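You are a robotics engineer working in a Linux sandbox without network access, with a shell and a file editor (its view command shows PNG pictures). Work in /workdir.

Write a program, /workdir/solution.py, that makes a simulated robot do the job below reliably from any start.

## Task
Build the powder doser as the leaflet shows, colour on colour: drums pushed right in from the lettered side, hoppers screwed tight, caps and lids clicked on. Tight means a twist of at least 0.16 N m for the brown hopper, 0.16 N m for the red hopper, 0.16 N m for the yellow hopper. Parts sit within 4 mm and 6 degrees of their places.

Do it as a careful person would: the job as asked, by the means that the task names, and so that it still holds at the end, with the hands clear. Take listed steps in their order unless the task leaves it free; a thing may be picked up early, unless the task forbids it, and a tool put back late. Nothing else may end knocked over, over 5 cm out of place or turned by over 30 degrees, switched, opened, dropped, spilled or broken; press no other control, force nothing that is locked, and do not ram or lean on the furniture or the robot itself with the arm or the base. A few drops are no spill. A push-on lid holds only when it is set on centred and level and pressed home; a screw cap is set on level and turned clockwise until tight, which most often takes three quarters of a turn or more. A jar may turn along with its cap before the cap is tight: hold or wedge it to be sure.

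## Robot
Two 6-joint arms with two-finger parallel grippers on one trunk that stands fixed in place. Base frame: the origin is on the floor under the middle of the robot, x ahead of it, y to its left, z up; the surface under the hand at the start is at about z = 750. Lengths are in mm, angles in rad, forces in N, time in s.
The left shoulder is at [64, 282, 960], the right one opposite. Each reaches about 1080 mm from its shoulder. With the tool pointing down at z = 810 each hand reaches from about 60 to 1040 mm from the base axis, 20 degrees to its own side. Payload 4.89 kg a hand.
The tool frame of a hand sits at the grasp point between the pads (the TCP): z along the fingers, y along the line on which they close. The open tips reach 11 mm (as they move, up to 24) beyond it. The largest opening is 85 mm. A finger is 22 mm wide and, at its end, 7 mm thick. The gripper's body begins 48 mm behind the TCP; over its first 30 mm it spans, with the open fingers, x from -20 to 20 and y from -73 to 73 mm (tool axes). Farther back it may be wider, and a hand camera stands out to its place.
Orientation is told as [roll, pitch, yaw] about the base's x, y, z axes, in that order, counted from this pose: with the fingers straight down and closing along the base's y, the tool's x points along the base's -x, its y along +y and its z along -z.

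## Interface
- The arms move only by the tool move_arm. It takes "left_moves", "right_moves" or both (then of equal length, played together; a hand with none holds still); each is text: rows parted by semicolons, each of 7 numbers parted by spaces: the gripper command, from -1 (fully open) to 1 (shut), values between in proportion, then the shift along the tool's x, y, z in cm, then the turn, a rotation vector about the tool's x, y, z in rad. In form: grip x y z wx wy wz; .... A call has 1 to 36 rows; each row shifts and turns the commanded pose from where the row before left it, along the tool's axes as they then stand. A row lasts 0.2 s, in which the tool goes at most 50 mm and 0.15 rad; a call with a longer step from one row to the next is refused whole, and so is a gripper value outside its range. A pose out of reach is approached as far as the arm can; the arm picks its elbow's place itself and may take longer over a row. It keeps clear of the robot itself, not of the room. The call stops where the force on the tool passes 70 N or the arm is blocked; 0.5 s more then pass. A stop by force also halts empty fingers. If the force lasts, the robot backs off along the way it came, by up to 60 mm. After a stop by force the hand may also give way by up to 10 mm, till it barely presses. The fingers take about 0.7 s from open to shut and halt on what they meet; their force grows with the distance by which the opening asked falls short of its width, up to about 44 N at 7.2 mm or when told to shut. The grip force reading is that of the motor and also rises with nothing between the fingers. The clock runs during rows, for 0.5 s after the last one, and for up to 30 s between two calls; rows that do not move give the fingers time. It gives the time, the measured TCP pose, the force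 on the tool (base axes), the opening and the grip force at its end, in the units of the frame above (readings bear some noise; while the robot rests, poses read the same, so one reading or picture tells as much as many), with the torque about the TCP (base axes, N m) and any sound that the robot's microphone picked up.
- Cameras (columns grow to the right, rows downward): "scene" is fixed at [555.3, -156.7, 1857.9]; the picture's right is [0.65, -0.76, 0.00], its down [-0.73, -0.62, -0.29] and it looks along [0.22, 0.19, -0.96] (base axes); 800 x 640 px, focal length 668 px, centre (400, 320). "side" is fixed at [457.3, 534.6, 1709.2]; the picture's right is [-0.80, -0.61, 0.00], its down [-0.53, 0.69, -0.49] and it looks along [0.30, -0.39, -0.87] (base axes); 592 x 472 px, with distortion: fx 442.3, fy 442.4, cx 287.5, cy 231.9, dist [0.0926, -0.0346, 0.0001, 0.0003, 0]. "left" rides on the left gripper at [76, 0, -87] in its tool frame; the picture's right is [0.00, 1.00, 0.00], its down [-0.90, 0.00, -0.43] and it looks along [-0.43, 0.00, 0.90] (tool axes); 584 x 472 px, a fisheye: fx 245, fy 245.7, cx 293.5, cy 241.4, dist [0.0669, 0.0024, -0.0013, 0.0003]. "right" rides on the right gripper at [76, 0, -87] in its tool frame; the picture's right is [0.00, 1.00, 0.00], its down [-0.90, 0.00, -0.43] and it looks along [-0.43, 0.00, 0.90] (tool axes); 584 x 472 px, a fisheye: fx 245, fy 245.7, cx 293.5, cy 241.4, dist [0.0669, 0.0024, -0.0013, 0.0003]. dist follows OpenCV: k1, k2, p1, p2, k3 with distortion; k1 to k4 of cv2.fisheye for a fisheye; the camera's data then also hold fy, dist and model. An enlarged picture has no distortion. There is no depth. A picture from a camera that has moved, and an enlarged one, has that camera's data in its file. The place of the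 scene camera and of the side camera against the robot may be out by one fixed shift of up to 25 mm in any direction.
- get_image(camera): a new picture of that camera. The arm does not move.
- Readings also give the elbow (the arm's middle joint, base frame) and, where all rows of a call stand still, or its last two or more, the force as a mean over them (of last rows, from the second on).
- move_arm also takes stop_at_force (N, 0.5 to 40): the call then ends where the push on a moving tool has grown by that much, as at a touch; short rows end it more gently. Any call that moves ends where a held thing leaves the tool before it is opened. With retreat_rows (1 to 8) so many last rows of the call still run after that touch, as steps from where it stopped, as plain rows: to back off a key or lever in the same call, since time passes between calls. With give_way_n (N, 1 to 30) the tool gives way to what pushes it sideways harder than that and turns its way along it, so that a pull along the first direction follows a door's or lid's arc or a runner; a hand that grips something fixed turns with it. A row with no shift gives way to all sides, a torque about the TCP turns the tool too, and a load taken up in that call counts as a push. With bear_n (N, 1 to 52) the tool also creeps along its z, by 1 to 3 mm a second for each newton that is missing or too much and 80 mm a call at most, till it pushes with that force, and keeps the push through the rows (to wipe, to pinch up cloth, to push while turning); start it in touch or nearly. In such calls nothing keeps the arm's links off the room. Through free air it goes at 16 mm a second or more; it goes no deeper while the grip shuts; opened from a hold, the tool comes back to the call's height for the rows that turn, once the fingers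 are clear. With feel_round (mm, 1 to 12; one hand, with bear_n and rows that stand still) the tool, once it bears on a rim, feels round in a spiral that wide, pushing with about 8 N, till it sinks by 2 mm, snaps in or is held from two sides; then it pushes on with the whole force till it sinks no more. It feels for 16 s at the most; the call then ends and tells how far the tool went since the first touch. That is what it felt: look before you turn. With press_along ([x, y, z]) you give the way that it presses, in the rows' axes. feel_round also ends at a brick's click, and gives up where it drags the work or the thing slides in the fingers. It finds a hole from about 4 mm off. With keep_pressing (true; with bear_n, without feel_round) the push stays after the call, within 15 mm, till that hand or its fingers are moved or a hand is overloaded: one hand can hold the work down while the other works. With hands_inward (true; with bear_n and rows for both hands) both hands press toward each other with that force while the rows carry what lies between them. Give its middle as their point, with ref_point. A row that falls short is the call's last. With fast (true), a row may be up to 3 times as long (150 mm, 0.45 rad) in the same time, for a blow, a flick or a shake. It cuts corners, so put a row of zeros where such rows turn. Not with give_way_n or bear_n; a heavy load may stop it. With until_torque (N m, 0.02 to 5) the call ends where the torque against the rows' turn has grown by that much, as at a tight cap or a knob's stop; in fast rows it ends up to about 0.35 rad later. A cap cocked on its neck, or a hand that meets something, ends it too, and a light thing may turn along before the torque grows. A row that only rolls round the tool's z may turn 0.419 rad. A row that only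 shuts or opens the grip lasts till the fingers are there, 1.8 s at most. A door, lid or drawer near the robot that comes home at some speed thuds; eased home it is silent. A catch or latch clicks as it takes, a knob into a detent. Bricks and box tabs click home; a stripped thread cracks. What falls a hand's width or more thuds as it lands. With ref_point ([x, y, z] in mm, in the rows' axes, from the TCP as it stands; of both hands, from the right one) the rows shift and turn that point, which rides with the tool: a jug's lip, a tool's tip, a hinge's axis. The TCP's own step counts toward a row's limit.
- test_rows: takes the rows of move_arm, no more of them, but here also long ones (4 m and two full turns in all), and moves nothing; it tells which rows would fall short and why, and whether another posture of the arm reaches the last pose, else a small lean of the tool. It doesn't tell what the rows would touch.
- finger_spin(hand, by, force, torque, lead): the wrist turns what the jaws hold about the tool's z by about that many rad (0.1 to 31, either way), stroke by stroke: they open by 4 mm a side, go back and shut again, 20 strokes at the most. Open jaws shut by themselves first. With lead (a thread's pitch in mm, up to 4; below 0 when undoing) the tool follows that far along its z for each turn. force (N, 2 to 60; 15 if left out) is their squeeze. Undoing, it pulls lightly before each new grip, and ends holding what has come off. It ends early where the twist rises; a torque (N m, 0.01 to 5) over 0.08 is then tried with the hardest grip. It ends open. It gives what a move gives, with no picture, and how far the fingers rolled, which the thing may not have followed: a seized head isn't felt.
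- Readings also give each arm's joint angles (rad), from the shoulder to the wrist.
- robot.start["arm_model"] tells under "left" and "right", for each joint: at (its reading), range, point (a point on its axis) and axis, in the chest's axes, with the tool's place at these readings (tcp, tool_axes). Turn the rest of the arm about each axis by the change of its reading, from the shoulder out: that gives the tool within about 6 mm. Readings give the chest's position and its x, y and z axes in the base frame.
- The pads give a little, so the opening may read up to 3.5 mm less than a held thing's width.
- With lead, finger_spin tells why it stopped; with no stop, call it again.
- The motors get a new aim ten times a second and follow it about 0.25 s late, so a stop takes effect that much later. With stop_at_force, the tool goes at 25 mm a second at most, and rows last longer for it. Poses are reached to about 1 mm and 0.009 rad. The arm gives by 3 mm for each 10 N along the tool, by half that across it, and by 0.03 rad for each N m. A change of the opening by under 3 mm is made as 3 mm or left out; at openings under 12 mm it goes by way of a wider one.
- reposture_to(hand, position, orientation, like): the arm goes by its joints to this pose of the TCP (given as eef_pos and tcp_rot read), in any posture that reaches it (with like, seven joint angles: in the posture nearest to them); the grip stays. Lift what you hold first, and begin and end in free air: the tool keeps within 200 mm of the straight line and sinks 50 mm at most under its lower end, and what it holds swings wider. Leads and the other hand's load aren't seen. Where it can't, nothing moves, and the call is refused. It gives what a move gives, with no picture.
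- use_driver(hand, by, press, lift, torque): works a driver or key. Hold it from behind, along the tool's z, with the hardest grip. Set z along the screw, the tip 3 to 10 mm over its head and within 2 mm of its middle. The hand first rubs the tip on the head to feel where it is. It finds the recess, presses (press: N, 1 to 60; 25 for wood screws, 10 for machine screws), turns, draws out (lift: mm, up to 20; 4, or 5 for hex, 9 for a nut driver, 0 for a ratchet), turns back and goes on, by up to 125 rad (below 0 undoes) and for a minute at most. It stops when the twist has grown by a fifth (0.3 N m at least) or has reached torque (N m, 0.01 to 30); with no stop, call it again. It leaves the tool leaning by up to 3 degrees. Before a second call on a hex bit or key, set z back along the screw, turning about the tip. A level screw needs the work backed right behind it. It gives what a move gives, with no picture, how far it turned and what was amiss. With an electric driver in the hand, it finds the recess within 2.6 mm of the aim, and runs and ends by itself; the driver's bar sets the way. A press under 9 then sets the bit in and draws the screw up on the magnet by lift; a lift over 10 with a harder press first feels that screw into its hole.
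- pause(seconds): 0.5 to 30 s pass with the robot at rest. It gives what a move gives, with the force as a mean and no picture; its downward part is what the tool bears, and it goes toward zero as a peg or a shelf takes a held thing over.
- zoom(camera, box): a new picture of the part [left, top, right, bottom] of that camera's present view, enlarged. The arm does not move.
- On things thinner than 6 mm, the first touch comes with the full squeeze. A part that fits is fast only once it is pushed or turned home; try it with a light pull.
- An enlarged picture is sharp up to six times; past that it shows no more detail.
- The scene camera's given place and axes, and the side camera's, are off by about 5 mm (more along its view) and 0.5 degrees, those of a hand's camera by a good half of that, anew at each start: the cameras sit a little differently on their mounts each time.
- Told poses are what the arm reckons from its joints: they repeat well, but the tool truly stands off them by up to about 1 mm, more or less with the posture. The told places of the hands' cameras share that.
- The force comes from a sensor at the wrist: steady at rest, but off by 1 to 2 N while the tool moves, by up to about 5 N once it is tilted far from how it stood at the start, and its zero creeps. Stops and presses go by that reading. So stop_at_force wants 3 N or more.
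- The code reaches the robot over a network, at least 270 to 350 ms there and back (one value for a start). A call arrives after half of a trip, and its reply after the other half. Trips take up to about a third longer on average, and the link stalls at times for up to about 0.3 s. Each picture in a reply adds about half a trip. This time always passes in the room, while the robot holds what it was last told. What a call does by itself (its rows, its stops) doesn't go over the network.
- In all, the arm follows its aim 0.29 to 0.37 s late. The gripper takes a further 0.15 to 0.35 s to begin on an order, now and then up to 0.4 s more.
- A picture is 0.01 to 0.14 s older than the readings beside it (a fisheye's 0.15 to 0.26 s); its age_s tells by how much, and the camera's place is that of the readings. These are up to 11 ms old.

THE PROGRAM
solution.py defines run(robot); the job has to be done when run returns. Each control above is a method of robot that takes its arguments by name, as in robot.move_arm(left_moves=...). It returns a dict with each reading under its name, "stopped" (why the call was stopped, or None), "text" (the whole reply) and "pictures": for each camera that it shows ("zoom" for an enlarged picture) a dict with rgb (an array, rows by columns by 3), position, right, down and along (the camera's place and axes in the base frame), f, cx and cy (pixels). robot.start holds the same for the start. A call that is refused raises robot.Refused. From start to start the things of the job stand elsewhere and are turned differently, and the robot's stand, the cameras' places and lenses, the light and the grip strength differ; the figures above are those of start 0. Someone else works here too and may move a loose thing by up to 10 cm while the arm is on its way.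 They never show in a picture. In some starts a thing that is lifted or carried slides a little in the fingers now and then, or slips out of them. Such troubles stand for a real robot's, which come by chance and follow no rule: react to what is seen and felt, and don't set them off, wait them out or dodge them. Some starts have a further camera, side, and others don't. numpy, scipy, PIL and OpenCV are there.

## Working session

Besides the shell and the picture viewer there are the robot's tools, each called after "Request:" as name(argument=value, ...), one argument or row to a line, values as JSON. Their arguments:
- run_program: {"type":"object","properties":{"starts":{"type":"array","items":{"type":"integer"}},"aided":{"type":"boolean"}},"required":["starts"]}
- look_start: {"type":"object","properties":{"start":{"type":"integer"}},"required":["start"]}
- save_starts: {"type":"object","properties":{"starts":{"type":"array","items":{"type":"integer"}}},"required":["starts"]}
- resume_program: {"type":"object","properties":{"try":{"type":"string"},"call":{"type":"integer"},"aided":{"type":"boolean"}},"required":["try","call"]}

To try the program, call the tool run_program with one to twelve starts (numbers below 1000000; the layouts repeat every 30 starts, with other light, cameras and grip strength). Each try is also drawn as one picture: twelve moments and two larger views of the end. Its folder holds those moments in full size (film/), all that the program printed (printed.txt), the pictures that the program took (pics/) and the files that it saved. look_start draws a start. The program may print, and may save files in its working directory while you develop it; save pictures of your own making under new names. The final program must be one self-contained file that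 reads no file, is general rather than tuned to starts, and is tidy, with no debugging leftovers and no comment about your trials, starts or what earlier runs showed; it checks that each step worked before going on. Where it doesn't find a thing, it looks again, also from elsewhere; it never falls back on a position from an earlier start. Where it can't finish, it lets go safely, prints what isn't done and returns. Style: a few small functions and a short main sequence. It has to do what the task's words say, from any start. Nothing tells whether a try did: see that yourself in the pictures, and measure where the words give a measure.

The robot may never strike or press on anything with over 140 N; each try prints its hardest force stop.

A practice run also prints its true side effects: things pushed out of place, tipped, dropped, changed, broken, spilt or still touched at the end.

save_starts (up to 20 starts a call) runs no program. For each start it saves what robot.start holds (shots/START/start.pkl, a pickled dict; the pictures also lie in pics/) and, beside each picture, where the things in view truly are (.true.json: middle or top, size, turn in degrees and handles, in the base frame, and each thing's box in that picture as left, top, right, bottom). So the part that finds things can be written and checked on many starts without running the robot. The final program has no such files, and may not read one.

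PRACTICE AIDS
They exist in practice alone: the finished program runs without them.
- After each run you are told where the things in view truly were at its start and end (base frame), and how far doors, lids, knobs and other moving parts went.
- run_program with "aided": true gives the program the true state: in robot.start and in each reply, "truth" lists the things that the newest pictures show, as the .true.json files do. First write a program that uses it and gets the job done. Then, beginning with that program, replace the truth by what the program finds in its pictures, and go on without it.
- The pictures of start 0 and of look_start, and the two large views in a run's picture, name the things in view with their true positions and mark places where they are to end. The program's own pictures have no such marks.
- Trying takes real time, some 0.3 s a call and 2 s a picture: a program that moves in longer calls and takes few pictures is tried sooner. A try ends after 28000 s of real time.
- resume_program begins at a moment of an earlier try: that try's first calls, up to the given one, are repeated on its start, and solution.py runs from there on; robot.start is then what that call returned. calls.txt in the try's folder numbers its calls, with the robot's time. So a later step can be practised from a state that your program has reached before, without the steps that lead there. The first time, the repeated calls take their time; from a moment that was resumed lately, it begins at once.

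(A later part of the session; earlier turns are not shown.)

```bash
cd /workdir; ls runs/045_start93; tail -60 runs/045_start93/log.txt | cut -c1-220
```

```text
calls.txt
chart.npz
film
film.png
fits.pkl
log.txt
parts.pkl
pics
printed.txt
solution.py
  2597 c1063 p306   outlook [0. 0. 0.] lean 0.01
  2602 c1065 p307   in hand brown lid r0.77  slid [ 0.4 -0.3 -0.8] [-0.   0.3  0. ] 
  2602 c1065 p307   refit brown hopper True r0.58 n263 moved [-1.4 -0.1  0. ] 0.2 
  2605 c1067 p308   in hand brown lid r0.76  slid [ 0.3 -0.1 -0.7] [-0.   0.1  0. ] 
  2605 c1067 p308   refit brown hopper True r0.70 n467 moved [-0.  -0.1  0.1] 0.0 
  2611 c1070 p308   feel join True short [ 0.1 -0.1  5.1] F [-0.3 -0.4  0.6] lean 0.01 [3.49 0.12 0.31]
  2614 c1072 p308 STEP advance brown lid 85.0 wall 3952 cpu 223
  2621 c1076 p310   refit brown hopper True r0.87 n362 moved [0.4 0.1 0.1] 0.0 
  2621 c1076 p310   examine brown lid r0.81 n2 [771.1  90.  965.2] [ -0.1  -0.2 -33. ] moved 0.9 
  2621 c1076 p310   seat brown lid out/aside/angle [2.53 0.05 0.18] fast False
  2621 c1076 p310   cost press 0.0
  2626 c1078 p311   refit brown lid True r0.81 n183 moved [-0.2 -0.3  0.1] 0.0 
  2634 c1083 p311   feel press True short [-0.2  0.   7. ] F [-0.2 -1.2  0.6] lean 0.00 
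  2637 c1084 p311      move_arm {'bear_n': 28} None heard: snap
  2639 c1085 p311   did press left brown lid True [2.63 0.39 0.  ]
  2639 c1085 p311 STEP advance brown lid 85.0 wall 3985 cpu 223
  2645 c1089 p313   refit brown hopper True r0.86 n339 moved [ 0.3 -0.3 -0. ] 0.0 
  2645 c1089 p313   examine brown lid r0.82 n2 [771.3  89.7 963.7] [ -0.   -0.2 -33. ] moved 1.7 
  2645 c1089 p313   seat brown lid out/aside/angle [1.03 0.07 0.17] fast True
  2645 c1089 p313 STEP advance yellow lid -85.0 wall 3991 cpu 224
  2660 c1094 p315   examine yellow lid r0.80 n2 [ 629.9 -442.2  764.8] [ 0.1 -0.2 -3.8] moved 1.0 
  2660 c1094 p315   cost plan 0.0
  2665 c1096 p316   refit yellow lid True r0.78 n215 moved [-0.3  0.2  0.1] 0.0 
  2672 c1099 p316   clasp right yellow lid gap 18.1/18.0 lean 0.00 [ 629.1 -442.1  798.1] F [-0.7 -0.1  0.1]
  2676 c1101 p316   lifted [-0.  0. 42.]
  2676 c1102 p317   in hand yellow lid r0.69  slid [-0.  -0.4  0.2] [0.  0.2 0. ] 
  2676 c1102 p317   cost join 0.0
  2676 c1102 p317   outlook [0. 0. 0.] lean 0.01
  2681 c1104 p318   in hand yellow lid r0.71  slid [ 0.3 -0.4 -0.2] [ 0. -0. -0.] 
  2681 c1104 p318   refit yellow hopper True r0.99 n253 moved [ 0.2 -0.2  0.1] 0.2 
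  2684 c1106 p319   in hand yellow lid r0.72  slid [-0.1 -0.1 -0.4] [ 0.  0. -0.] 
  2684 c1106 p319   refit yellow hopper True r1.03 n458 moved [-0.   0.   0.1] 0.0 
  2690 c1109 p319   feel join True short [0.2 0.5 4.8] F [-0.4  0.4  0.5] lean 0.01 [3.23 0.61 0.33]
  2694 c1111 p319 STEP advance yellow lid -85.0 wall 4038 cpu 226
  2700 c1115 p321   refit yellow hopper True r0.96 n328 moved [ 0.1  0.3 -0.1] 0.0 
  2700 c1115 p321   examine yellow lid r0.77 n2 [762.5 -79.3 964.5] [-0.5 -0.  26. ] moved 1.2 
  2700 c1115 p321   seat yellow lid out/aside/angle [2.42 0.6  0.49] fast False
  2700 c1115 p321   cost press 0.0
  2705 c1117 p322   refit yellow lid True r0.78 n175 moved [-0.1 -0.3  0.1] 0.0 
  2713 c1121 p322   feel press True short [-0.2 -0.2  6.3] F [-0.3  0.1  0.4] lean 0.00 
  2716 c1122 p322      move_arm {'bear_n': 28} None heard: snap
  2718 c1123 p322   did press right yellow lid True [2.48 0.28 0.01]
  2718 c1123 p322 STEP advance drum 0.0 wall 4069 cpu 226
  2732 c1128 p324   refit red housing True r0.44 n382 moved [-0.4  0.3  0.2] 0.3 
  2732 c1128 p324   examine drum r0.75 n2 [745.1   6.  868.9] [-0.4 -0.3 -3.5] moved 2.5 
  2732 c1128 p324   seat drum out/aside/angle [0.71 0.81 0.34] fast True
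  2732 c1128 p324 STEP advance drum 85.0 wall 4081 cpu 227
  2744 c1132 p326   refit brown housing True r0.50 n312 moved [-0.6  0.1  0. ] 0.5 
  2744 c1132 p326   examine drum r0.73 n2 [747.9  91.5 869.4] [-0.2 -0.2 -3.4] moved 2.8 
  2744 c1132 p326   seat drum out/aside/angle [1.38 1.15 0.29] fast True
  2744 c1132 p326 STEP advance drum -85.0 wall 4091 cpu 228
  2761 c1137 p328   refit yellow housing True r0.50 n373 moved [0.8 0.5 0.1] 0.3 
  2761 c1137 p328   examine drum r0.65 n2 [739.9 -78.1 867.4] [-1.   0.4 -4.7] moved 3.2 
  2761 c1137 p328   seat drum out/aside/angle [0.93 0.52 0.48] fast True
  2761 c1137 p328 STEP advance yellow lid -85.0 wall 4104 cpu 228
  2771 c1141 p330   refit yellow hopper True r0.87 n398 moved [ 0.1 -0.3 -0.2] 0.0 
  2771 c1141 p330   examine yellow lid r0.78 n2 [762.6 -79.7 962.8] [ 0.4 -0.3 26. ] moved 1.7 
  2771 c1141 p330   seat yellow lid out/aside/angle [0.95 0.51 0.47] fast True
  2771 c1141 p330 STEP withdraw  wall 4111 cpu 229
  2778 c1143 p330 END wall 4114 cpu 229 mem 356
```

View /workdir/runs/045_start93/film.png

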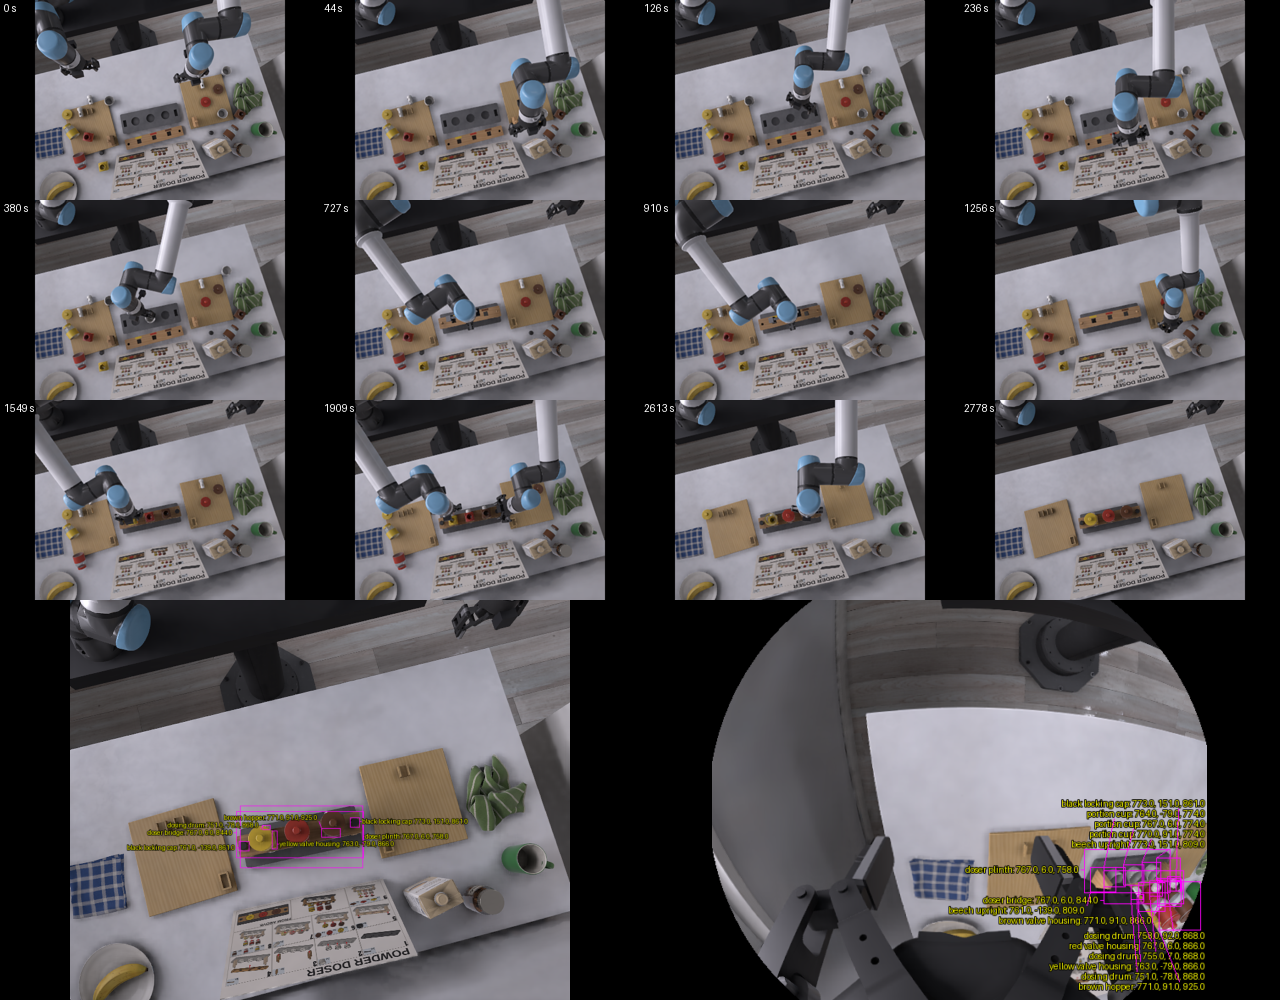

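```bash
cd /workdir; grep -n "bridge" runs/045_start93/log.txt | cut -c1-200 | head -70
```

```text
3:   168 c90 p42   sight bridge beech 0.44@[877  -2 757] 0.35@[876  83 758]
20:   315 c158 p74 STEP draw_near bridge 0 wall 804 cpu 140
21:   328 c163 p76   examine bridge r0.76 n2 [874.1  -1.2 749.2] [0.  0.1 0. ] moved 2.6 
112:   597 c293 p116 STEP advance bridge 0 wall 1088 cpu 152
113:   605 c297 p118   examine bridge r0.83 n2 [874.6  -1.5 749.4] [-0.1 -0.1 -0.1] moved 0.6 
115:   611 c299 p119   refit bridge True r0.84 n603 moved [-0.3 -0.  -0.2] 0.1 
116:   619 c302 p119   clasp right bridge gap 55.9/56.0 lean 0.26 [874.2  -6.4 775.8] F [-1.1 -0.7 -0.5]
118:   623 c305 p120   in hand bridge r0.78  slid [0.4 0.2 0.6] [0.  0.  0.1] 
121:   627 c307 p121   in hand bridge r0.71  slid [-0.5  0.1  0.2] [ 0.1 -0.   0.2] 
123:   631 c310 p122   in hand bridge r0.75  slid [0.2 0.1 0.2] [ 0.1 -0.1 -0. ] 
126:   645 c315 p122 STEP advance bridge 0 wall 1144 cpu 154
128:   659 c320 p124   examine bridge r0.65 n2 [767.4   4.9 836.7] [-0.1 -0.7 -2.5] moved 2.3 
129:   659 c320 p124   seat bridge out/aside/angle [2.5  1.75 0.54] fast True
131:   670 c323 p125   refit bridge True r0.83 n619 moved [-1.2  0.2 -0.7] 0.1 
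132:   677 c326 p125   clasp right bridge gap 55.9/56.0 lean 0.01 [765.6   5.2 859.1] F [-0.6 -0.2  0.1]
134:   682 c329 p126   in hand bridge r0.78  slid [-0.1  0.5  0.6] [-0.  -0.2  0. ] 
137:   685 c331 p127   in hand bridge r0.76  slid [ 0.2 -0.3 -0. ] [-0.1  0.   0. ] 
139:   689 c334 p128   in hand bridge r0.77  slid [-0.4  0.1 -0.1] [-0.  -0.1 -0. ] 
142:   702 c339 p128 STEP advance bridge 0 wall 1205 cpu 156
144:   717 c344 p130   examine bridge r0.70 n2 [767.9   4.5 836.2] [-0.1 -0.4 -2.2] moved 2.1 
145:   717 c344 p130   seat bridge out/aside/angle [2.33 2.11 0.3 ] fast True
147:   727 c347 p131   refit bridge True r0.84 n610 moved [-1.4  0.  -0.3] 0.1 
148:   735 c350 p131   clasp right bridge gap 55.9/56.0 lean 0.01 [766.9   4.9 859.2] F [-1.   0.2 -0.4]
150:   739 c353 p132   in hand bridge r0.77  slid [0.2 0.1 0.2] [-0.1 -0.4  0.4] 
153:   742 c355 p133   in hand bridge r0.77  slid [ 0.1 -0.4  0.5] [-0.1  0.2  0. ] 
155:   747 c358 p134   in hand bridge r0.77  slid [-0.   0.1 -0.4] [-0. -0. -0.] 
158:   759 c363 p134 STEP advance bridge 0 wall 1268 cpu 158
160:   774 c368 p136   examine bridge r0.71 n2 [768.3   4.  836. ] [-0.2 -0.4 -2.4] moved 1.6 
161:   774 c368 p136   seat bridge out/aside/angle [2.31 2.25 0.32] fast True
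163:   784 c371 p137   refit bridge True r0.85 n614 moved [-1.3 -0.  -0.1] 0.1 
164:   792 c374 p137   clasp right bridge gap 55.9/56.0 lean 0.01 [766.9   3.7 859.8] F [-1.1  0.6 -0.4]
166:   796 c377 p138   in hand bridge r0.78  slid [-0.4  0.1  1. ] [-0.1 -0.3  0.2] 
169:   799 c379 p139   in hand bridge r0.76  slid [-0.  -0.2 -0.4] [-0.   0.2 -0. ] 
171:   804 c382 p140   in hand bridge r0.76  slid [0.1 0.3 0.2] [-0. -0.  0.] 
174:   816 c387 p140 STEP advance bridge 0 wall 1331 cpu 160
176:   831 c392 p142   examine bridge r0.68 n2 [768.3   5.  836.8] [-0.2 -0.4 -2.4] moved 2.1 
177:   831 c392 p142   seat bridge out/aside/angle [3.81 3.48 0.22] fast True
179:   841 c395 p143   refit bridge True r0.83 n620 moved [-1.3 -0.1 -0.8] 0.0 
180:   849 c398 p143   clasp right bridge gap 55.9/56.0 lean 0.01 [767.    5.3 859.2] F [-0.8  0.1  0.2]
182:   854 c401 p144   in hand bridge r0.77  slid [ 0.5 -0.1 -0. ] [-0.  -0.2  0.2] 
185:   856 c403 p145   in hand bridge r0.76  slid [0.1 0.  0.4] [-0.1  0.1 -0. ] 
187:   861 c406 p146   in hand bridge r0.77  slid [-0.1  0.2  0.5] [-0.  -0.1  0.1] 
196:   924 c422 p146 STEP advance bridge 0 wall 1488 cpu 162
198:   938 c427 p148   examine bridge r0.69 n2 [767.4   4.8 836.2] [-0.1 -0.4 -2.3] moved 3.9 
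199:   938 c427 p148   seat bridge out/aside/angle [4.11 2.49 0.2 ] fast True
201:   948 c430 p149   refit bridge True r0.84 n618 moved [-1.6 -0.3 -0.4] 0.0 
202:   956 c433 p149   clasp right bridge gap 55.9/56.0 lean 0.00 [766.2   4.4 859.6] F [ 0.1  0.3 -0.2]
204:   961 c436 p150   in hand bridge r0.78  slid [-0.6  0.1  0.9] [-0.  -0.2  0. ] 
207:   964 c438 p151   in hand bridge r0.77  slid [ 0.1  0.2 -0. ] [-0.   0.2 -0. ] 
209:   968 c441 p152   in hand bridge r0.77  slid [-0.1  0.   0. ] [0. 0. 0.] 
220:  1041 c459 p153   in hand bridge r0.77  slid [-0.1 -0.1  0.1] [ 0.  -0.1 -0.1] 
222:  1046 c462 p154   in hand bridge r0.76  slid [ 0.2  0.3 -0.5] [0.  0.1 0.1] 
225:  1058 c467 p154 STEP advance bridge 0 wall 1680 cpu 164
227:  1073 c472 p156   examine bridge r0.73 n2 [768.3   4.3 836.1] [-0.1 -0.3 -2.4] moved 2.3 
228:  1073 c472 p156   seat bridge out/aside/angle [3.6  2.88 0.19] fast True
230:  1083 c475 p157   refit bridge True r0.85 n609 moved [-1.3  0.1 -0.3] 0.0 
231:  1092 c479 p157   clasp right bridge gap 55.9/56.0 lean 0.01 [766.5   4.6 859.8] F [-0.2  0.3  0. ]
233:  1097 c482 p158   in hand bridge r0.77  slid [-0.  -0.   1.1] [-0.  -0.3 -0. ] 
236:  1100 c484 p159   in hand bridge r0.76  slid [ 0.3  0.2 -0.2] [-0.  -0.1  0. ] 
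238:  1105 c487 p160   in hand bridge r0.75  slid [-0.4  0.   0.1] [ 0.  0. -0.] 
241:  1118 c492 p160 STEP advance bridge 0 wall 1746 cpu 166
243:  1132 c497 p162   examine bridge r0.70 n2 [767.8   5.  836.4] [-0.1 -0.3 -2.4] moved 1.8 
244:  1132 c497 p162   seat bridge out/aside/angle [4.16 1.78 0.2 ] fast True
246:  1142 c500 p163   refit bridge True r0.84 n609 moved [-0.7 -0.  -0.4] 0.0 
247:  1150 c503 p163   clasp right bridge gap 55.9/56.0 lean 0.01 [767.4   4.7 859.2] F [-1.1  0.2  0.1]
249:  1155 c506 p164   in hand bridge r0.77  slid [-0.4  0.3  0.7] [-0.1  0.  -0.2] 
252:  1158 c508 p165   in hand bridge r0.76  slid [ 0.1 -0.2 -0.4] [-0.1  0.1 -0.1] 
254:  1163 c511 p166   in hand bridge r0.76  slid [ 0.1  0.  -0.3] [-0.  -0.2  0. ] 
272:  1263 c537 p171   refit bridge True r0.75 n441 moved [ 1.3 -2.5  0.5] 0.6 
274:  1266 c539 p172   refit bridge True r0.79 n717 moved [-0.2  0.5  0.4] 0.1 
```

```bash
cd /workdir; for s in 90 93 95 96 97 101 102 104 105 108; do echo == $s; grep -n "MISHAP\|BUG\|thud\|DOUBT\|force\b\|False r\|crack\|pop\|END" runs/045_start$s/log.txt | cut -c1-200; done
```

```text
== 90
271:  1098 c521 p184   refit drum False r0.03 n204 moved [ 1.2  1.1 -0. ] 0.2 
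272:  1098 c521 p184 MISHAP the drum is not where it was
381:  1672 c756 p243      finger_spin {'hand': 'left', 'by': 7, 'force': 30, 'torque': 0.3, 'lead': 3} None fingers rolled: 6.999 | strokes: 4
382:  1698 c757 p243      finger_spin {'hand': 'left', 'by': 7, 'force': 30, 'torque': 0.3, 'lead': 3} the twist at the wrist rose to the torque asked for fingers rolled: 2.234 | strokes: 4
420:  1870 c820 p259      finger_spin {'hand': 'left', 'by': 7, 'force': 30, 'torque': 0.3, 'lead': 3} None fingers rolled: 6.999 | strokes: 4
421:  1897 c821 p259      finger_spin {'hand': 'left', 'by': 7, 'force': 30, 'torque': 0.3, 'lead': 3} the twist at the wrist rose to the torque asked for fingers rolled: 2.496 | strokes: 4
459:  2063 c884 p275      finger_spin {'hand': 'right', 'by': 7, 'force': 30, 'torque': 0.3, 'lead': 3} None fingers rolled: 6.999 | strokes: 4
460:  2090 c885 p275      finger_spin {'hand': 'right', 'by': 7, 'force': 30, 'torque': 0.3, 'lead': 3} the twist at the wrist rose to the torque asked for fingers rolled: 2.583 | strokes: 4
574:  2444 c1046 p322 END wall 3607 cpu 226 mem 357
== 93
482:  2098 c892 p261      finger_spin {'hand': 'left', 'by': 7, 'force': 30, 'torque': 0.3, 'lead': 3} None fingers rolled: 6.999 | strokes: 4
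483:  2125 c893 p261      finger_spin {'hand': 'left', 'by': 7, 'force': 30, 'torque': 0.3, 'lead': 3} the twist at the wrist rose to the torque asked for fingers rolled: 2.164 | strokes: 4
521:  2293 c956 p277      finger_spin {'hand': 'left', 'by': 7, 'force': 30, 'torque': 0.3, 'lead': 3} None fingers rolled: 6.999 | strokes: 4
522:  2321 c957 p277      finger_spin {'hand': 'left', 'by': 7, 'force': 30, 'torque': 0.3, 'lead': 3} the twist at the wrist rose to the torque asked for fingers rolled: 2.548 | strokes: 4
550:  2450 c1003 p289      finger_spin {'hand': 'right', 'by': 7, 'force': 30, 'torque': 0.3, 'lead': 3} None fingers rolled: 6.999 | strokes: 4
551:  2477 c1004 p289      finger_spin {'hand': 'right', 'by': 7, 'force': 30, 'torque': 0.3, 'lead': 3} the twist at the wrist rose to the torque asked for fingers rolled: 2.601 | strokes: 4
651:  2778 c1143 p330 END wall 4114 cpu 229 mem 356
== 95
369:  1636 c732 p232      finger_spin {'hand': 'left', 'by': 7, 'force': 30, 'torque': 0.3, 'lead': 3} None fingers rolled: 6.999 | strokes: 4
370:  1663 c733 p232      finger_spin {'hand': 'left', 'by': 7, 'force': 30, 'torque': 0.3, 'lead': 3} the twist at the wrist rose to the torque asked for fingers rolled: 2.234 | strokes: 4
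398:  1794 c778 p244      finger_spin {'hand': 'left', 'by': 7, 'force': 30, 'torque': 0.3, 'lead': 3} None fingers rolled: 6.999 | strokes: 4
399:  1821 c779 p244      finger_spin {'hand': 'left', 'by': 7, 'force': 30, 'torque': 0.3, 'lead': 3} the twist at the wrist rose to the torque asked for fingers rolled: 2.496 | strokes: 4
427:  1949 c824 p256      finger_spin {'hand': 'right', 'by': 7, 'force': 30, 'torque': 0.3, 'lead': 3} None fingers rolled: 6.999 | strokes: 4
428:  1976 c825 p256      finger_spin {'hand': 'right', 'by': 7, 'force': 30, 'torque': 0.3, 'lead': 3} the twist at the wrist rose to the torque asked for fingers rolled: 2.583 | strokes: 4
546:  2350 c995 p305 END wall 3590 cpu 225 mem 357
== 96
346:  1532 c698 p226      finger_spin {'hand': 'right', 'by': 7, 'force': 30, 'torque': 0.3, 'lead': 3} None fingers rolled: 6.999 | strokes: 4
347:  1560 c699 p226      finger_spin {'hand': 'right', 'by': 7, 'force': 30, 'torque': 0.3, 'lead': 3} the twist at the wrist rose to the torque asked for fingers rolled: 2.566 | strokes: 4
375:  1689 c745 p238      finger_spin {'hand': 'left', 'by': 7, 'force': 30, 'torque': 0.3, 'lead': 3} None fingers rolled: 6.999 | strokes: 4
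376:  1716 c746 p238      finger_spin {'hand': 'left', 'by': 7, 'force': 30, 'torque': 0.3, 'lead': 3} the twist at the wrist rose to the torque asked for fingers rolled: 2.234 | strokes: 4
404:  1842 c792 p250      finger_spin {'hand': 'right', 'by': 7, 'force': 30, 'torque': 0.3, 'lead': 3} None fingers rolled: 6.999 | strokes: 4
405:  1869 c793 p250      finger_spin {'hand': 'right', 'by': 7, 'force': 30, 'torque': 0.3, 'lead': 3} the twist at the wrist rose to the torque asked for fingers rolled: 2.566 | strokes: 4
515:  2226 c954 p295 END wall 3484 cpu 225 mem 358
== 97
346:  1554 c692 p222      finger_spin {'hand': 'right', 'by': 7, 'force': 30, 'torque': 0.3, 'lead': 3} None fingers rolled: 6.999 | strokes: 4
347:  1581 c693 p222      finger_spin {'hand': 'right', 'by': 7, 'force': 30, 'torque': 0.3, 'lead': 3} the twist at the wrist rose to the torque asked for fingers rolled: 2.496 | strokes: 4
375:  1715 c738 p234      finger_spin {'hand': 'left', 'by': 7, 'force': 30, 'torque': 0.3, 'lead': 3} None fingers rolled: 6.999 | strokes: 4
376:  1742 c739 p234      finger_spin {'hand': 'left', 'by': 7, 'force': 30, 'torque': 0.3, 'lead': 3} the twist at the wrist rose to the torque asked for fingers rolled: 2.251 | strokes: 3
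404:  1875 c785 p246      finger_spin {'hand': 'right', 'by': 7, 'force': 30, 'torque': 0.3, 'lead': 3} None fingers rolled: 6.999 | strokes: 4
405:  1902 c786 p246      finger_spin {'hand': 'right', 'by': 7, 'force': 30, 'torque': 0.3, 'lead': 3} the twist at the wrist rose to the torque asked for fingers rolled: 2.374 | strokes: 4
505:  2218 c927 p287 END wall 3437 cpu 224 mem 356
== 101
49:   393 c200 p89   in hand cup r0.41 DOUBT slid [0. 0. 0.] [ 0.  0. -0.] 
50:   393 c200 p89 MISHAP the cup has shifted in the fingers
87:   499 c251 p105   in hand cup r0.41 DOUBT slid [0. 0. 0.] [-0. -0. -0.] 
88:   499 c251 p105 MISHAP the cup has shifted in the fingers
402:  1674 c763 p242      finger_spin {'hand': 'left', 'by': 7, 'force': 30, 'torque': 0.3, 'lead': 3} None fingers rolled: 6.999 | strokes: 4
403:  1701 c764 p242      finger_spin {'hand': 'left', 'by': 7, 'force': 30, 'torque': 0.3, 'lead': 3} the twist at the wrist rose to the torque asked for fingers rolled: 2.478 | strokes: 4
441:  1865 c827 p258      finger_spin {'hand': 'left', 'by': 7, 'force': 30, 'torque': 0.3, 'lead': 3} None fingers rolled: 6.999 | strokes: 4
442:  1894 c828 p258      finger_spin {'hand': 'left', 'by': 7, 'force': 30, 'torque': 0.3, 'lead': 3} the twist at the wrist rose to the torque asked for fingers rolled: 2.478 | strokes: 4
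470:  2034 c877 p270      finger_spin {'hand': 'right', 'by': 7, 'force': 30, 'torque': 0.3, 'lead': 3} None fingers rolled: 6.999 | strokes: 4
471:  2061 c878 p270      finger_spin {'hand': 'right', 'by': 7, 'force': 30, 'torque': 0.3, 'lead': 3} the twist at the wrist rose to the torque asked for fingers rolled: 2.548 | strokes: 4
571:  2362 c1017 p311 END wall 3533 cpu 223 mem 358
== 102
163:   733 c365 p138 MISHAP the fingers missed the cap and shut to 0 mm
379:  1639 c751 p239      finger_spin {'hand': 'left', 'by': 7, 'force': 30, 'torque': 0.3, 'lead': 3} None fingers rolled: 6.999 | strokes: 4
380:  1665 c752 p239      finger_spin {'hand': 'left', 'by': 7, 'force': 30, 'torque': 0.3, 'lead': 3} the twist at the wrist rose to the torque asked for fingers rolled: 2.251 | strokes: 4
418:  1832 c817 p255      finger_spin {'hand': 'left', 'by': 7, 'force': 30, 'torque': 0.3, 'lead': 3} None fingers rolled: 6.999 | strokes: 4
419:  1859 c818 p255      finger_spin {'hand': 'left', 'by': 7, 'force': 30, 'torque': 0.3, 'lead': 3} the twist at the wrist rose to the torque asked for fingers rolled: 2.531 | strokes: 4
447:  1986 c865 p267      finger_spin {'hand': 'right', 'by': 7, 'force': 30, 'torque': 0.3, 'lead': 3} None fingers rolled: 6.999 | strokes: 4
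448:  2013 c866 p267      finger_spin {'hand': 'right', 'by': 7, 'force': 30, 'torque': 0.3, 'lead': 3} the twist at the wrist rose to the torque asked for fingers rolled: 2.601 | strokes: 4
580:  2432 c1064 p322 END wall 3705 cpu 221 mem 358
== 104
344:  1578 c686 p219      finger_spin {'hand': 'left', 'by': 7, 'force': 30, 'torque': 0.3, 'lead': 3} None fingers rolled: 6.999 | strokes: 4
345:  1607 c687 p219      finger_spin {'hand': 'left', 'by': 7, 'force': 30, 'torque': 0.3, 'lead': 3} the twist at the wrist rose to the torque asked for fingers rolled: 2.601 | strokes: 4
383:  1782 c750 p235      finger_spin {'hand': 'left', 'by': 7, 'force': 30, 'torque': 0.3, 'lead': 3} None fingers rolled: 6.999 | strokes: 4
384:  1810 c751 p235      finger_spin {'hand': 'left', 'by': 7, 'force': 30, 'torque': 0.3, 'lead': 3} the twist at the wrist rose to the torque asked for fingers rolled: 2.443 | strokes: 4
412:  1942 c796 p247      finger_spin {'hand': 'right', 'by': 7, 'force': 30, 'torque': 0.3, 'lead': 3} None fingers rolled: 6.999 | strokes: 4
413:  1970 c797 p247      finger_spin {'hand': 'right', 'by': 7, 'force': 30, 'torque': 0.3, 'lead': 3} the twist at the wrist rose to the torque asked for fingers rolled: 2.513 | strokes: 4
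513:  2277 c936 p288 END wall 3513 cpu 222 mem 360
== 105
302:  1344 c610 p203      move_arm {} stopped in row 9 (right hand): the held thing left the tool; the commanded pose is now the measured one heard: thud
303:  1344 c610 p203 MISHAP the drum slipped out of the fingers
360:  1795 c802 p272      finger_spin {'hand': 'left', 'by': 7, 'force': 30, 'torque': 0.3, 'lead': 3} None fingers rolled: 6.999 | strokes: 4
361:  1823 c803 p272      finger_spin {'hand': 'left', 'by': 7, 'force': 30, 'torque': 0.3, 'lead': 3} the twist at the wrist rose to the torque asked for fingers rolled: 2.618 | strokes: 4
399:  1996 c866 p288      finger_spin {'hand': 'left', 'by': 7, 'force': 30, 'torque': 0.3, 'lead': 3} None fingers rolled: 6.999 | strokes: 4
400:  2023 c867 p288      finger_spin {'hand': 'left', 'by': 7, 'force': 30, 'torque': 0.3, 'lead': 3} the twist at the wrist rose to the torque asked for fingers rolled: 2.443 | strokes: 4
428:  2166 c915 p300      finger_spin {'hand': 'right', 'by': 7, 'force': 30, 'torque': 0.3, 'lead': 3} None fingers rolled: 6.999 | strokes: 4
429:  2194 c916 p300      finger_spin {'hand': 'right', 'by': 7, 'force': 30, 'torque': 0.3, 'lead': 3} the twist at the wrist rose to the torque asked for fingers rolled: 2.531 | strokes: 4
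547:  2574 c1086 p349 END wall 3815 cpu 268 mem 360
== 108
354:  1570 c703 p223 MISHAP the red hopper slipped out of the fingers
389:  1787 c774 p243      finger_spin {'hand': 'left', 'by': 7, 'force': 30, 'torque': 0.3, 'lead': 3} None fingers rolled: 6.999 | strokes: 4
390:  1813 c775 p243      finger_spin {'hand': 'left', 'by': 7, 'force': 30, 'torque': 0.3, 'lead': 3} the twist at the wrist rose to the torque asked for fingers rolled: 2.566 | strokes: 4
428:  1989 c840 p259      finger_spin {'hand': 'left', 'by': 7, 'force': 30, 'torque': 0.3, 'lead': 3} None fingers rolled: 6.999 | strokes: 4
429:  2016 c841 p259      finger_spin {'hand': 'left', 'by': 7, 'force': 30, 'torque': 0.3, 'lead': 3} the twist at the wrist rose to the torque asked for fingers rolled: 2.496 | strokes: 4
457:  2160 c888 p271      finger_spin {'hand': 'right', 'by': 7, 'force': 30, 'torque': 0.3, 'lead': 3} None fingers rolled: 6.999 | strokes: 4
458:  2188 c889 p271      finger_spin {'hand': 'right', 'by': 7, 'force': 30, 'torque': 0.3, 'lead': 3} the twist at the wrist rose to the torque asked for fingers rolled: 2.566 | strokes: 4
576:  2593 c1058 p320 END wall 3687 cpu 224 mem 357
```

```bash
cd /workdir; sed -n '2,22p;112,146p;176,278p' runs/045_start93/log.txt | cut -c1-190
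```

```text
    96 c67 p32   sight plinth slate 0.33@[775  88 757] 0.32@[763 -79 756] 0.32@[769   5 757]
   168 c90 p42   sight bridge beech 0.44@[877  -2 757] 0.35@[876  83 758]
   168 c90 p42   sight upright beech 0.61@[ 832 -227  813] 0.56@[849 233 813] 0.24@[804 219 803]
   168 c90 p42   sight cup white 0.58@[615 491 767] 0.55@[843 395 778] 0.51@[ 616 -199  775] 0.33@[949 174 779] 0.26@[951 108 769]
   168 c90 p42   sight housing red 0.49@[ 783 -343  788] 0.22@[756 327 774]
   168 c90 p42   sight housing brown 0.47@[872 488 779] 0.22@[705 417 769]
   168 c90 p42   sight housing yellow 0.54@[ 954 -298  778] 0.27@[ 633 -439  760] 0.19@[ 748 -422  780]
   168 c90 p42   sight hopper red 0.54@[ 896 -414  782] 0.22@[759 327 757]
   168 c90 p42   sight hopper brown 0.42@[954 413 777] 0.20@[704 418 773]
   168 c90 p42   sight hopper yellow 0.49@[ 728 -431  787] 0.22@[ 631 -442  765]
   168 c90 p42   sight lid red 0.63@[757 328 772]
   168 c90 p42   sight lid brown 0.60@[703 418 772] 0.17@[1048  433  786] 0.17@[953 -95 768]
   168 c90 p42   sight lid yellow 0.72@[ 630 -442  772]
   168 c90 p42   sight drum white 0.72@[ 638 -365  776] 0.69@[ 582 -302  766] 0.68@[652 334 776] 0.35@[950 158 765] 0.34@[ 928 -198  758]
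   168 c90 p42   sight cap black 0.59@[930 312 758] 0.48@[ 883 -301  758] 0.24@[942 -84 783] 0.21@[829 472 778]
   283 c153 p72 fix [-1.4 -0.3 -2.8] [0.3 0.3 0.3] [-0.6  0.4  0. ] [ 0.1 -0.1  0.2]
   283 c153 p72 STEP draw_near plinth 0 wall 783 cpu 140
   315 c158 p74   examine plinth r0.73 n2 [767.6   4.1 749.5] [-0.2 -0.2 -2.5] moved 1.7 
   315 c158 p74 STEP draw_near bridge 0 wall 804 cpu 140
   328 c163 p76   examine bridge r0.76 n2 [874.1  -1.2 749.2] [0.  0.1 0. ] moved 2.6 
   328 c163 p76 STEP advance cup 0.0 wall 816 cpu 141
   597 c293 p116 STEP advance bridge 0 wall 1088 cpu 152
   605 c297 p118   examine bridge r0.83 n2 [874.6  -1.5 749.4] [-0.1 -0.1 -0.1] moved 0.6 
   605 c297 p118   cost plan 2.6
   611 c299 p119   refit bridge True r0.84 n603 moved [-0.3 -0.  -0.2] 0.1 
   619 c302 p119   clasp right bridge gap 55.9/56.0 lean 0.26 [874.2  -6.4 775.8] F [-1.1 -0.7 -0.5]
   623 c304 p119   lifted [-14. -14.  41.]
   623 c305 p120   in hand bridge r0.78  slid [0.4 0.2 0.6] [0.  0.  0.1] 
   623 c305 p120   cost join 0.1
   623 c305 p120   outlook [-75.   0.   0.] lean 0.26
   627 c307 p121   in hand bridge r0.71  slid [-0.5  0.1  0.2] [ 0.1 -0.   0.2] 
   627 c307 p121   refit plinth True r0.83 n74 moved [-0.4 -0.1 -0. ] 0.1 
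   631 c310 p122   in hand bridge r0.75  slid [0.2 0.1 0.2] [ 0.1 -0.1 -0. ] 
   631 c310 p122   refit plinth True r0.83 n74 moved [-0. -0. -0.] 0.0 
   641 c313 p122   feel join True short [0.1 0.7 3.6] F [-0.7 -1.1 -0.3] lean 0.26 [0.58 0.71 0.17]
   645 c315 p122 STEP advance bridge 0 wall 1144 cpu 154
   659 c320 p124   refit plinth True r0.45 n506 moved [ 0.3 -0.6 -0.4] 0.2 
   659 c320 p124   examine bridge r0.65 n2 [767.4   4.9 836.7] [-0.1 -0.7 -2.5] moved 2.3 
   659 c320 p124   seat bridge out/aside/angle [2.5  1.75 0.54] fast True
   659 c320 p124   cost plan 0.1
   670 c323 p125   refit bridge True r0.83 n619 moved [-1.2  0.2 -0.7] 0.1 
   677 c326 p125   clasp right bridge gap 55.9/56.0 lean 0.01 [765.6   5.2 859.1] F [-0.6 -0.2  0.1]
   682 c328 p125   lifted [ 0.  0. 58.]
   682 c329 p126   in hand bridge r0.78  slid [-0.1  0.5  0.6] [-0.  -0.2  0. ] 
   682 c329 p126   cost join 0.1
   682 c329 p126   outlook [-75.   0.   0.] lean 0.00
   685 c331 p127   in hand bridge r0.76  slid [ 0.2 -0.3 -0. ] [-0.1  0.   0. ] 
   685 c331 p127   refit plinth True r-1.00 n68 moved [0. 0. 0.] 0.0 
   689 c334 p128   in hand bridge r0.77  slid [-0.4  0.1 -0.1] [-0.  -0.1 -0. ] 
   689 c334 p128   refit plinth True r-1.00 n68 moved [0. 0. 0.] 0.0 
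   698 c337 p128   feel join True short [0.3 0.7 4. ] F [-0.5 -0.3 -0.4] lean 0.01 [1.01 0.85 0.24]
   702 c339 p128 STEP advance bridge 0 wall 1205 cpu 156
   717 c344 p130   refit plinth True r0.40 n514 moved [-0.   0.1 -0.3] 0.1 
   717 c344 p130   examine bridge r0.70 n2 [767.9   4.5 836.2] [-0.1 -0.4 -2.2] moved 2.1 
   717 c344 p130   seat bridge out/aside/angle [2.33 2.11 0.3 ] fast True
   717 c344 p130   cost plan 0.1
   831 c392 p142   examine bridge r0.68 n2 [768.3   5.  836.8] [-0.2 -0.4 -2.4] moved 2.1 
   831 c392 p142   seat bridge out/aside/angle [3.81 3.48 0.22] fast True
   831 c392 p142   cost plan 0.1
   841 c395 p143   refit bridge True r0.83 n620 moved [-1.3 -0.1 -0.8] 0.0 
   849 c398 p143   clasp right bridge gap 55.9/56.0 lean 0.01 [767.    5.3 859.2] F [-0.8  0.1  0.2]
   854 c400 p143   lifted [ 0.  0. 57.]
   854 c401 p144   in hand bridge r0.77  slid [ 0.5 -0.1 -0. ] [-0.  -0.2  0.2] 
   854 c401 p144   cost join 0.1
   854 c401 p144   outlook [-75.   0.   0.] lean 0.01
   856 c403 p145   in hand bridge r0.76  slid [0.1 0.  0.4] [-0.1  0.1 -0. ] 
   856 c403 p145   refit plinth True r0.82 n67 moved [-0.3 -0.2  0.1] 0.2 
   861 c406 p146   in hand bridge r0.77  slid [-0.1  0.2  0.5] [-0.  -0.1  0.1] 
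   861 c406 p146   refit plinth True r-1.00 n67 moved [0. 0. 0.] 0.0 
   866 c409 p146   feel join True short [ 0.4  0.5 30.9] F [-0.6  0.8 -0.3] lean 0.01 [27.89  0.63  0.2 ]
   884 c410 p146      move_arm {'bear_n': 10, 'feel_round': 3, 'press_along': [-0.0016975858407110639, 0.004788025609276005, 0.999987096423287]} None the right tool went since the first touc
   884 c410 p146   wriggle [28.79  2.12  1.86]
   892 c415 p146   feel join True short [-0.3 -0.4 18.5] F [-0.9  0.4 -0.3] lean 0.01 [15.5   1.28  0.41]
   910 c416 p146      move_arm {'bear_n': 10, 'feel_round': 3, 'press_along': [-0.008696631500298617, 0.001789185866494161, 0.9999605829303876]} None the right tool went since the first touc
   910 c416 p146   wriggle [16.29  3.28  2.23]
   920 c420 p146   feel join True short [1.2 0.3 5.6] F [-0.5 -0.2  0.2] lean 0.01 [2.59 0.7  0.71]
   924 c422 p146 STEP advance bridge 0 wall 1488 cpu 162
   938 c427 p148   refit plinth True r0.44 n486 moved [ 0.4 -0.6 -0.9] 0.2 
   938 c427 p148   examine bridge r0.69 n2 [767.4   4.8 836.2] [-0.1 -0.4 -2.3] moved 3.9 
   938 c427 p148   seat bridge out/aside/angle [4.11 2.49 0.2 ] fast True
   938 c427 p148   cost plan 0.1
   948 c430 p149   refit bridge True r0.84 n618 moved [-1.6 -0.3 -0.4] 0.0 
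   956 c433 p149   clasp right bridge gap 55.9/56.0 lean 0.00 [766.2   4.4 859.6] F [ 0.1  0.3 -0.2]
   961 c435 p149   lifted [-1.  0. 56.]
   961 c436 p150   in hand bridge r0.78  slid [-0.6  0.1  0.9] [-0.  -0.2  0. ] 
   961 c436 p150   cost join 0.1
   961 c436 p150   outlook [-75.   0.   0.] lean 0.01
   964 c438 p151   in hand bridge r0.77  slid [ 0.1  0.2 -0. ] [-0.   0.2 -0. ] 
   964 c438 p151   refit plinth True r0.77 n74 moved [-0.   1.6  0.3] 0.2 
   968 c441 p152   in hand bridge r0.77  slid [-0.1  0.   0. ] [0. 0. 0.] 
   968 c441 p152   refit plinth True r0.80 n76 moved [-0.1  0.4  0.3] 0.0 
   973 c444 p152   feel join True short [ 0.2  0.1 31.5] F [-0.4  0.4 -0.2] lean 0.00 [28.53  0.26  0.17]
   991 c445 p152      move_arm {'bear_n': 10, 'feel_round': 3, 'press_along': [0.0025269015160355375, 0.0015921277886266271, 0.999995539938969]} None the right tool went since the first touc
   991 c445 p152   wriggle [29.13  0.96  0.37]
   997 c450 p152   feel join True short [ 0.8  0.4 31.5] F [-0.6  0.2 -0.2] lean 0.00 [28.53  2.35  0.34]
  1015 c451 p152      move_arm {'bear_n': 10, 'feel_round': 3, 'press_along': [0.0005240364053760583, 0.00158845559593929, 0.999998601096353]} None the right tool went since the first touch:
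  1015 c451 p152   wriggle [29.42  2.87  1.56]
  1020 c455 p152   feel join True short [-0.3 -0.5 32. ] F [-0.2 -0.6 -2. ] lean 0.00 [29.03  1.8   0.39]
  1038 c456 p152      move_arm {'bear_n': 10, 'feel_round': 3, 'press_along': [-0.0014710622024768517, 0.0035947623855716202, 0.9999924568012424]} None the right tool went since the first to
  1038 c456 p152   wriggle [29.23  3.79  1.17]
  1041 c459 p153   in hand bridge r0.77  slid [-0.1 -0.1  0.1] [ 0.  -0.1 -0.1] 
  1041 c459 p153   refit plinth True r0.79 n86 moved [-0.2 -2.1  0.3] 0.0 
  1046 c462 p154   in hand bridge r0.76  slid [ 0.2  0.3 -0.5] [0.  0.1 0.1] 
  1046 c462 p154   refit plinth True r0.80 n85 moved [-0.1 -0.6  0.3] 0.0 
  1055 c465 p154   feel join True short [ 0.2 -0.5  5.7] F [0.5 0.1 0.2] lean 0.01 [2.72 0.6  0.25]
  1058 c467 p154 STEP advance bridge 0 wall 1680 cpu 164
  1073 c472 p156   refit plinth True r0.37 n499 moved [-0.1 -0.3 -0.7] 0.2 
  1073 c472 p156   examine bridge r0.73 n2 [768.3   4.3 836.1] [-0.1 -0.3 -2.4] moved 2.3 
  1073 c472 p156   seat bridge out/aside/angle [3.6  2.88 0.19] fast True
  1073 c472 p156   cost plan 0.1
  1083 c475 p157   refit bridge True r0.85 n609 moved [-1.3  0.1 -0.3] 0.0 
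  1092 c479 p157   clasp right bridge gap 55.9/56.0 lean 0.01 [766.5   4.6 859.8] F [-0.2  0.3  0. ]
  1097 c481 p157   lifted [ 0.  0. 57.]
  1097 c482 p158   in hand bridge r0.77  slid [-0.  -0.   1.1] [-0.  -0.3 -0. ] 
  1097 c482 p158   cost join 0.1
  1097 c482 p158   outlook [-75.   0.   0.] lean 0.01
  1100 c484 p159   in hand bridge r0.76  slid [ 0.3  0.2 -0.2] [-0.  -0.1  0. ] 
  1100 c484 p159   refit plinth True r0.82 n83 moved [0.3 0.1 0.2] 0.2 
  1105 c487 p160   in hand bridge r0.75  slid [-0.4  0.   0.1] [ 0.  0. -0.] 
  1105 c487 p160   refit plinth True r0.82 n84 moved [-0.1  0.1  0.2] 0.0 
  1114 c490 p160   feel join True short [-0.  -0.2  5.8] F [0.9 0.  0.1] lean 0.00 [2.84 0.22 0.14]
  1118 c492 p160 STEP advance bridge 0 wall 1746 cpu 166
  1132 c497 p162   refit plinth True r0.46 n507 moved [ 0.  -1.9 -0.7] 0.2 
  1132 c497 p162   examine bridge r0.70 n2 [767.8   5.  836.4] [-0.1 -0.3 -2.4] moved 1.8 
  1132 c497 p162   seat bridge out/aside/angle [4.16 1.78 0.2 ] fast True
  1132 c497 p162   cost plan 0.1
  1142 c500 p163   refit bridge True r0.84 n609 moved [-0.7 -0.  -0.4] 0.0 
  1150 c503 p163   clasp right bridge gap 55.9/56.0 lean 0.01 [767.4   4.7 859.2] F [-1.1  0.2  0.1]
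  1155 c505 p163   lifted [ 0.  0. 56.]
  1155 c506 p164   in hand bridge r0.77  slid [-0.4  0.3  0.7] [-0.1  0.  -0.2] 
  1155 c506 p164   cost join 0.1
  1155 c506 p164   outlook [-75.   0.   0.] lean 0.01
  1158 c508 p165   in hand bridge r0.76  slid [ 0.1 -0.2 -0.4] [-0.1  0.1 -0.1] 
  1158 c508 p165   refit plinth True r0.76 n71 moved [ 0.1 -0.2  0.3] 0.2 
  1163 c511 p166   in hand bridge r0.76  slid [ 0.1  0.  -0.3] [-0.  -0.2  0. ] 
  1163 c511 p166   refit plinth True r0.73 n76 moved [-0.1  0.8  0.2] 0.0 
  1172 c514 p166   feel join True short [0.2 0.3 6.2] F [0.6 0.2 0.1] lean 0.00 [3.2  0.34 0.12]
  1189 c515 p166      move_arm {'bear_n': 10, 'feel_round': 3, 'press_along': [0.0003827160223317169, 0.0025537807116704034, 0.9999966658607007]} None the right tool went since the first tou
  1189 c515 p166   wriggle [3.3  1.84 0.76]
  1200 c519 p166   feel join True short [ 0.  -0.4  6.1] F [-1.7 -0.2  0.1] lean 0.00 [3.1  1.61 0.11]
  1217 c520 p166      move_arm {'bear_n': 10, 'feel_round': 3, 'press_along': [-0.0016159461422555106, 0.003554921151528764, 0.9999923755977674]} None the right tool went since the first tou
  1217 c520 p166   wriggle [2.01 1.61 0.85]
  1222 c522 p166 STEP advance cap 145.0 wall 1896 cpu 169
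  1238 c527 p168   examine cap r0.76 n2 [930.1 311.7 750.3] [ -0.4  -0.  -17.4] moved 0.6 
  1238 c527 p168   cost plan 2.1
  1247 c529 p169   refit cap True r0.77 n102 moved [ 0.3 -0.1  0.1] 0.0 
  1254 c532 p169   clasp left cap gap 21.8/22.6 lean 0.53 [918.3 312.1 778.5] F [-0.5  0.5 -0.1]
  1259 c534 p169   lifted [-14. -14.  42.]
  1259 c535 p170   in hand cap r0.64  slid [-0.5 -0.7 -1. ] [-0.  -0.2  0. ] 
  1259 c535 p170   cost join 0.7
  1259 c535 p170   outlook [0. 0. 0.] lean 0.51
  1263 c537 p171   in hand cap r0.68  slid [ 0.1  0.3 -0.3] [ 0.  -0.3 -0. ] 
  1263 c537 p171   refit bridge True r0.75 n441 moved [ 1.3 -2.5  0.5] 0.6 
  1266 c539 p172   in hand cap r0.69  slid [0.2 0.1 0.3] [-0.   0.1  0. ] 
  1266 c539 p172   refit bridge True r0.79 n717 moved [-0.2  0.5  0.4] 0.1 
  1272 c541 p172   feel join False short [-0.6 -0.   3. ] F [ 0.9 -0.8  5.1] lean 0.52 [1.6  0.43 0.37]
  1276 c543 p172 STEP advance cap 145.0 wall 1951 cpu 171
  1284 c547 p174   refit bridge True r0.76 n219 moved [ 0.5  0.6 -0.1] 0.0 
  1284 c547 p174   examine cap r0.74 n2 [773.8 149.5 853.5] [  0.1  -0.5 -77. ] moved 1.0 
```

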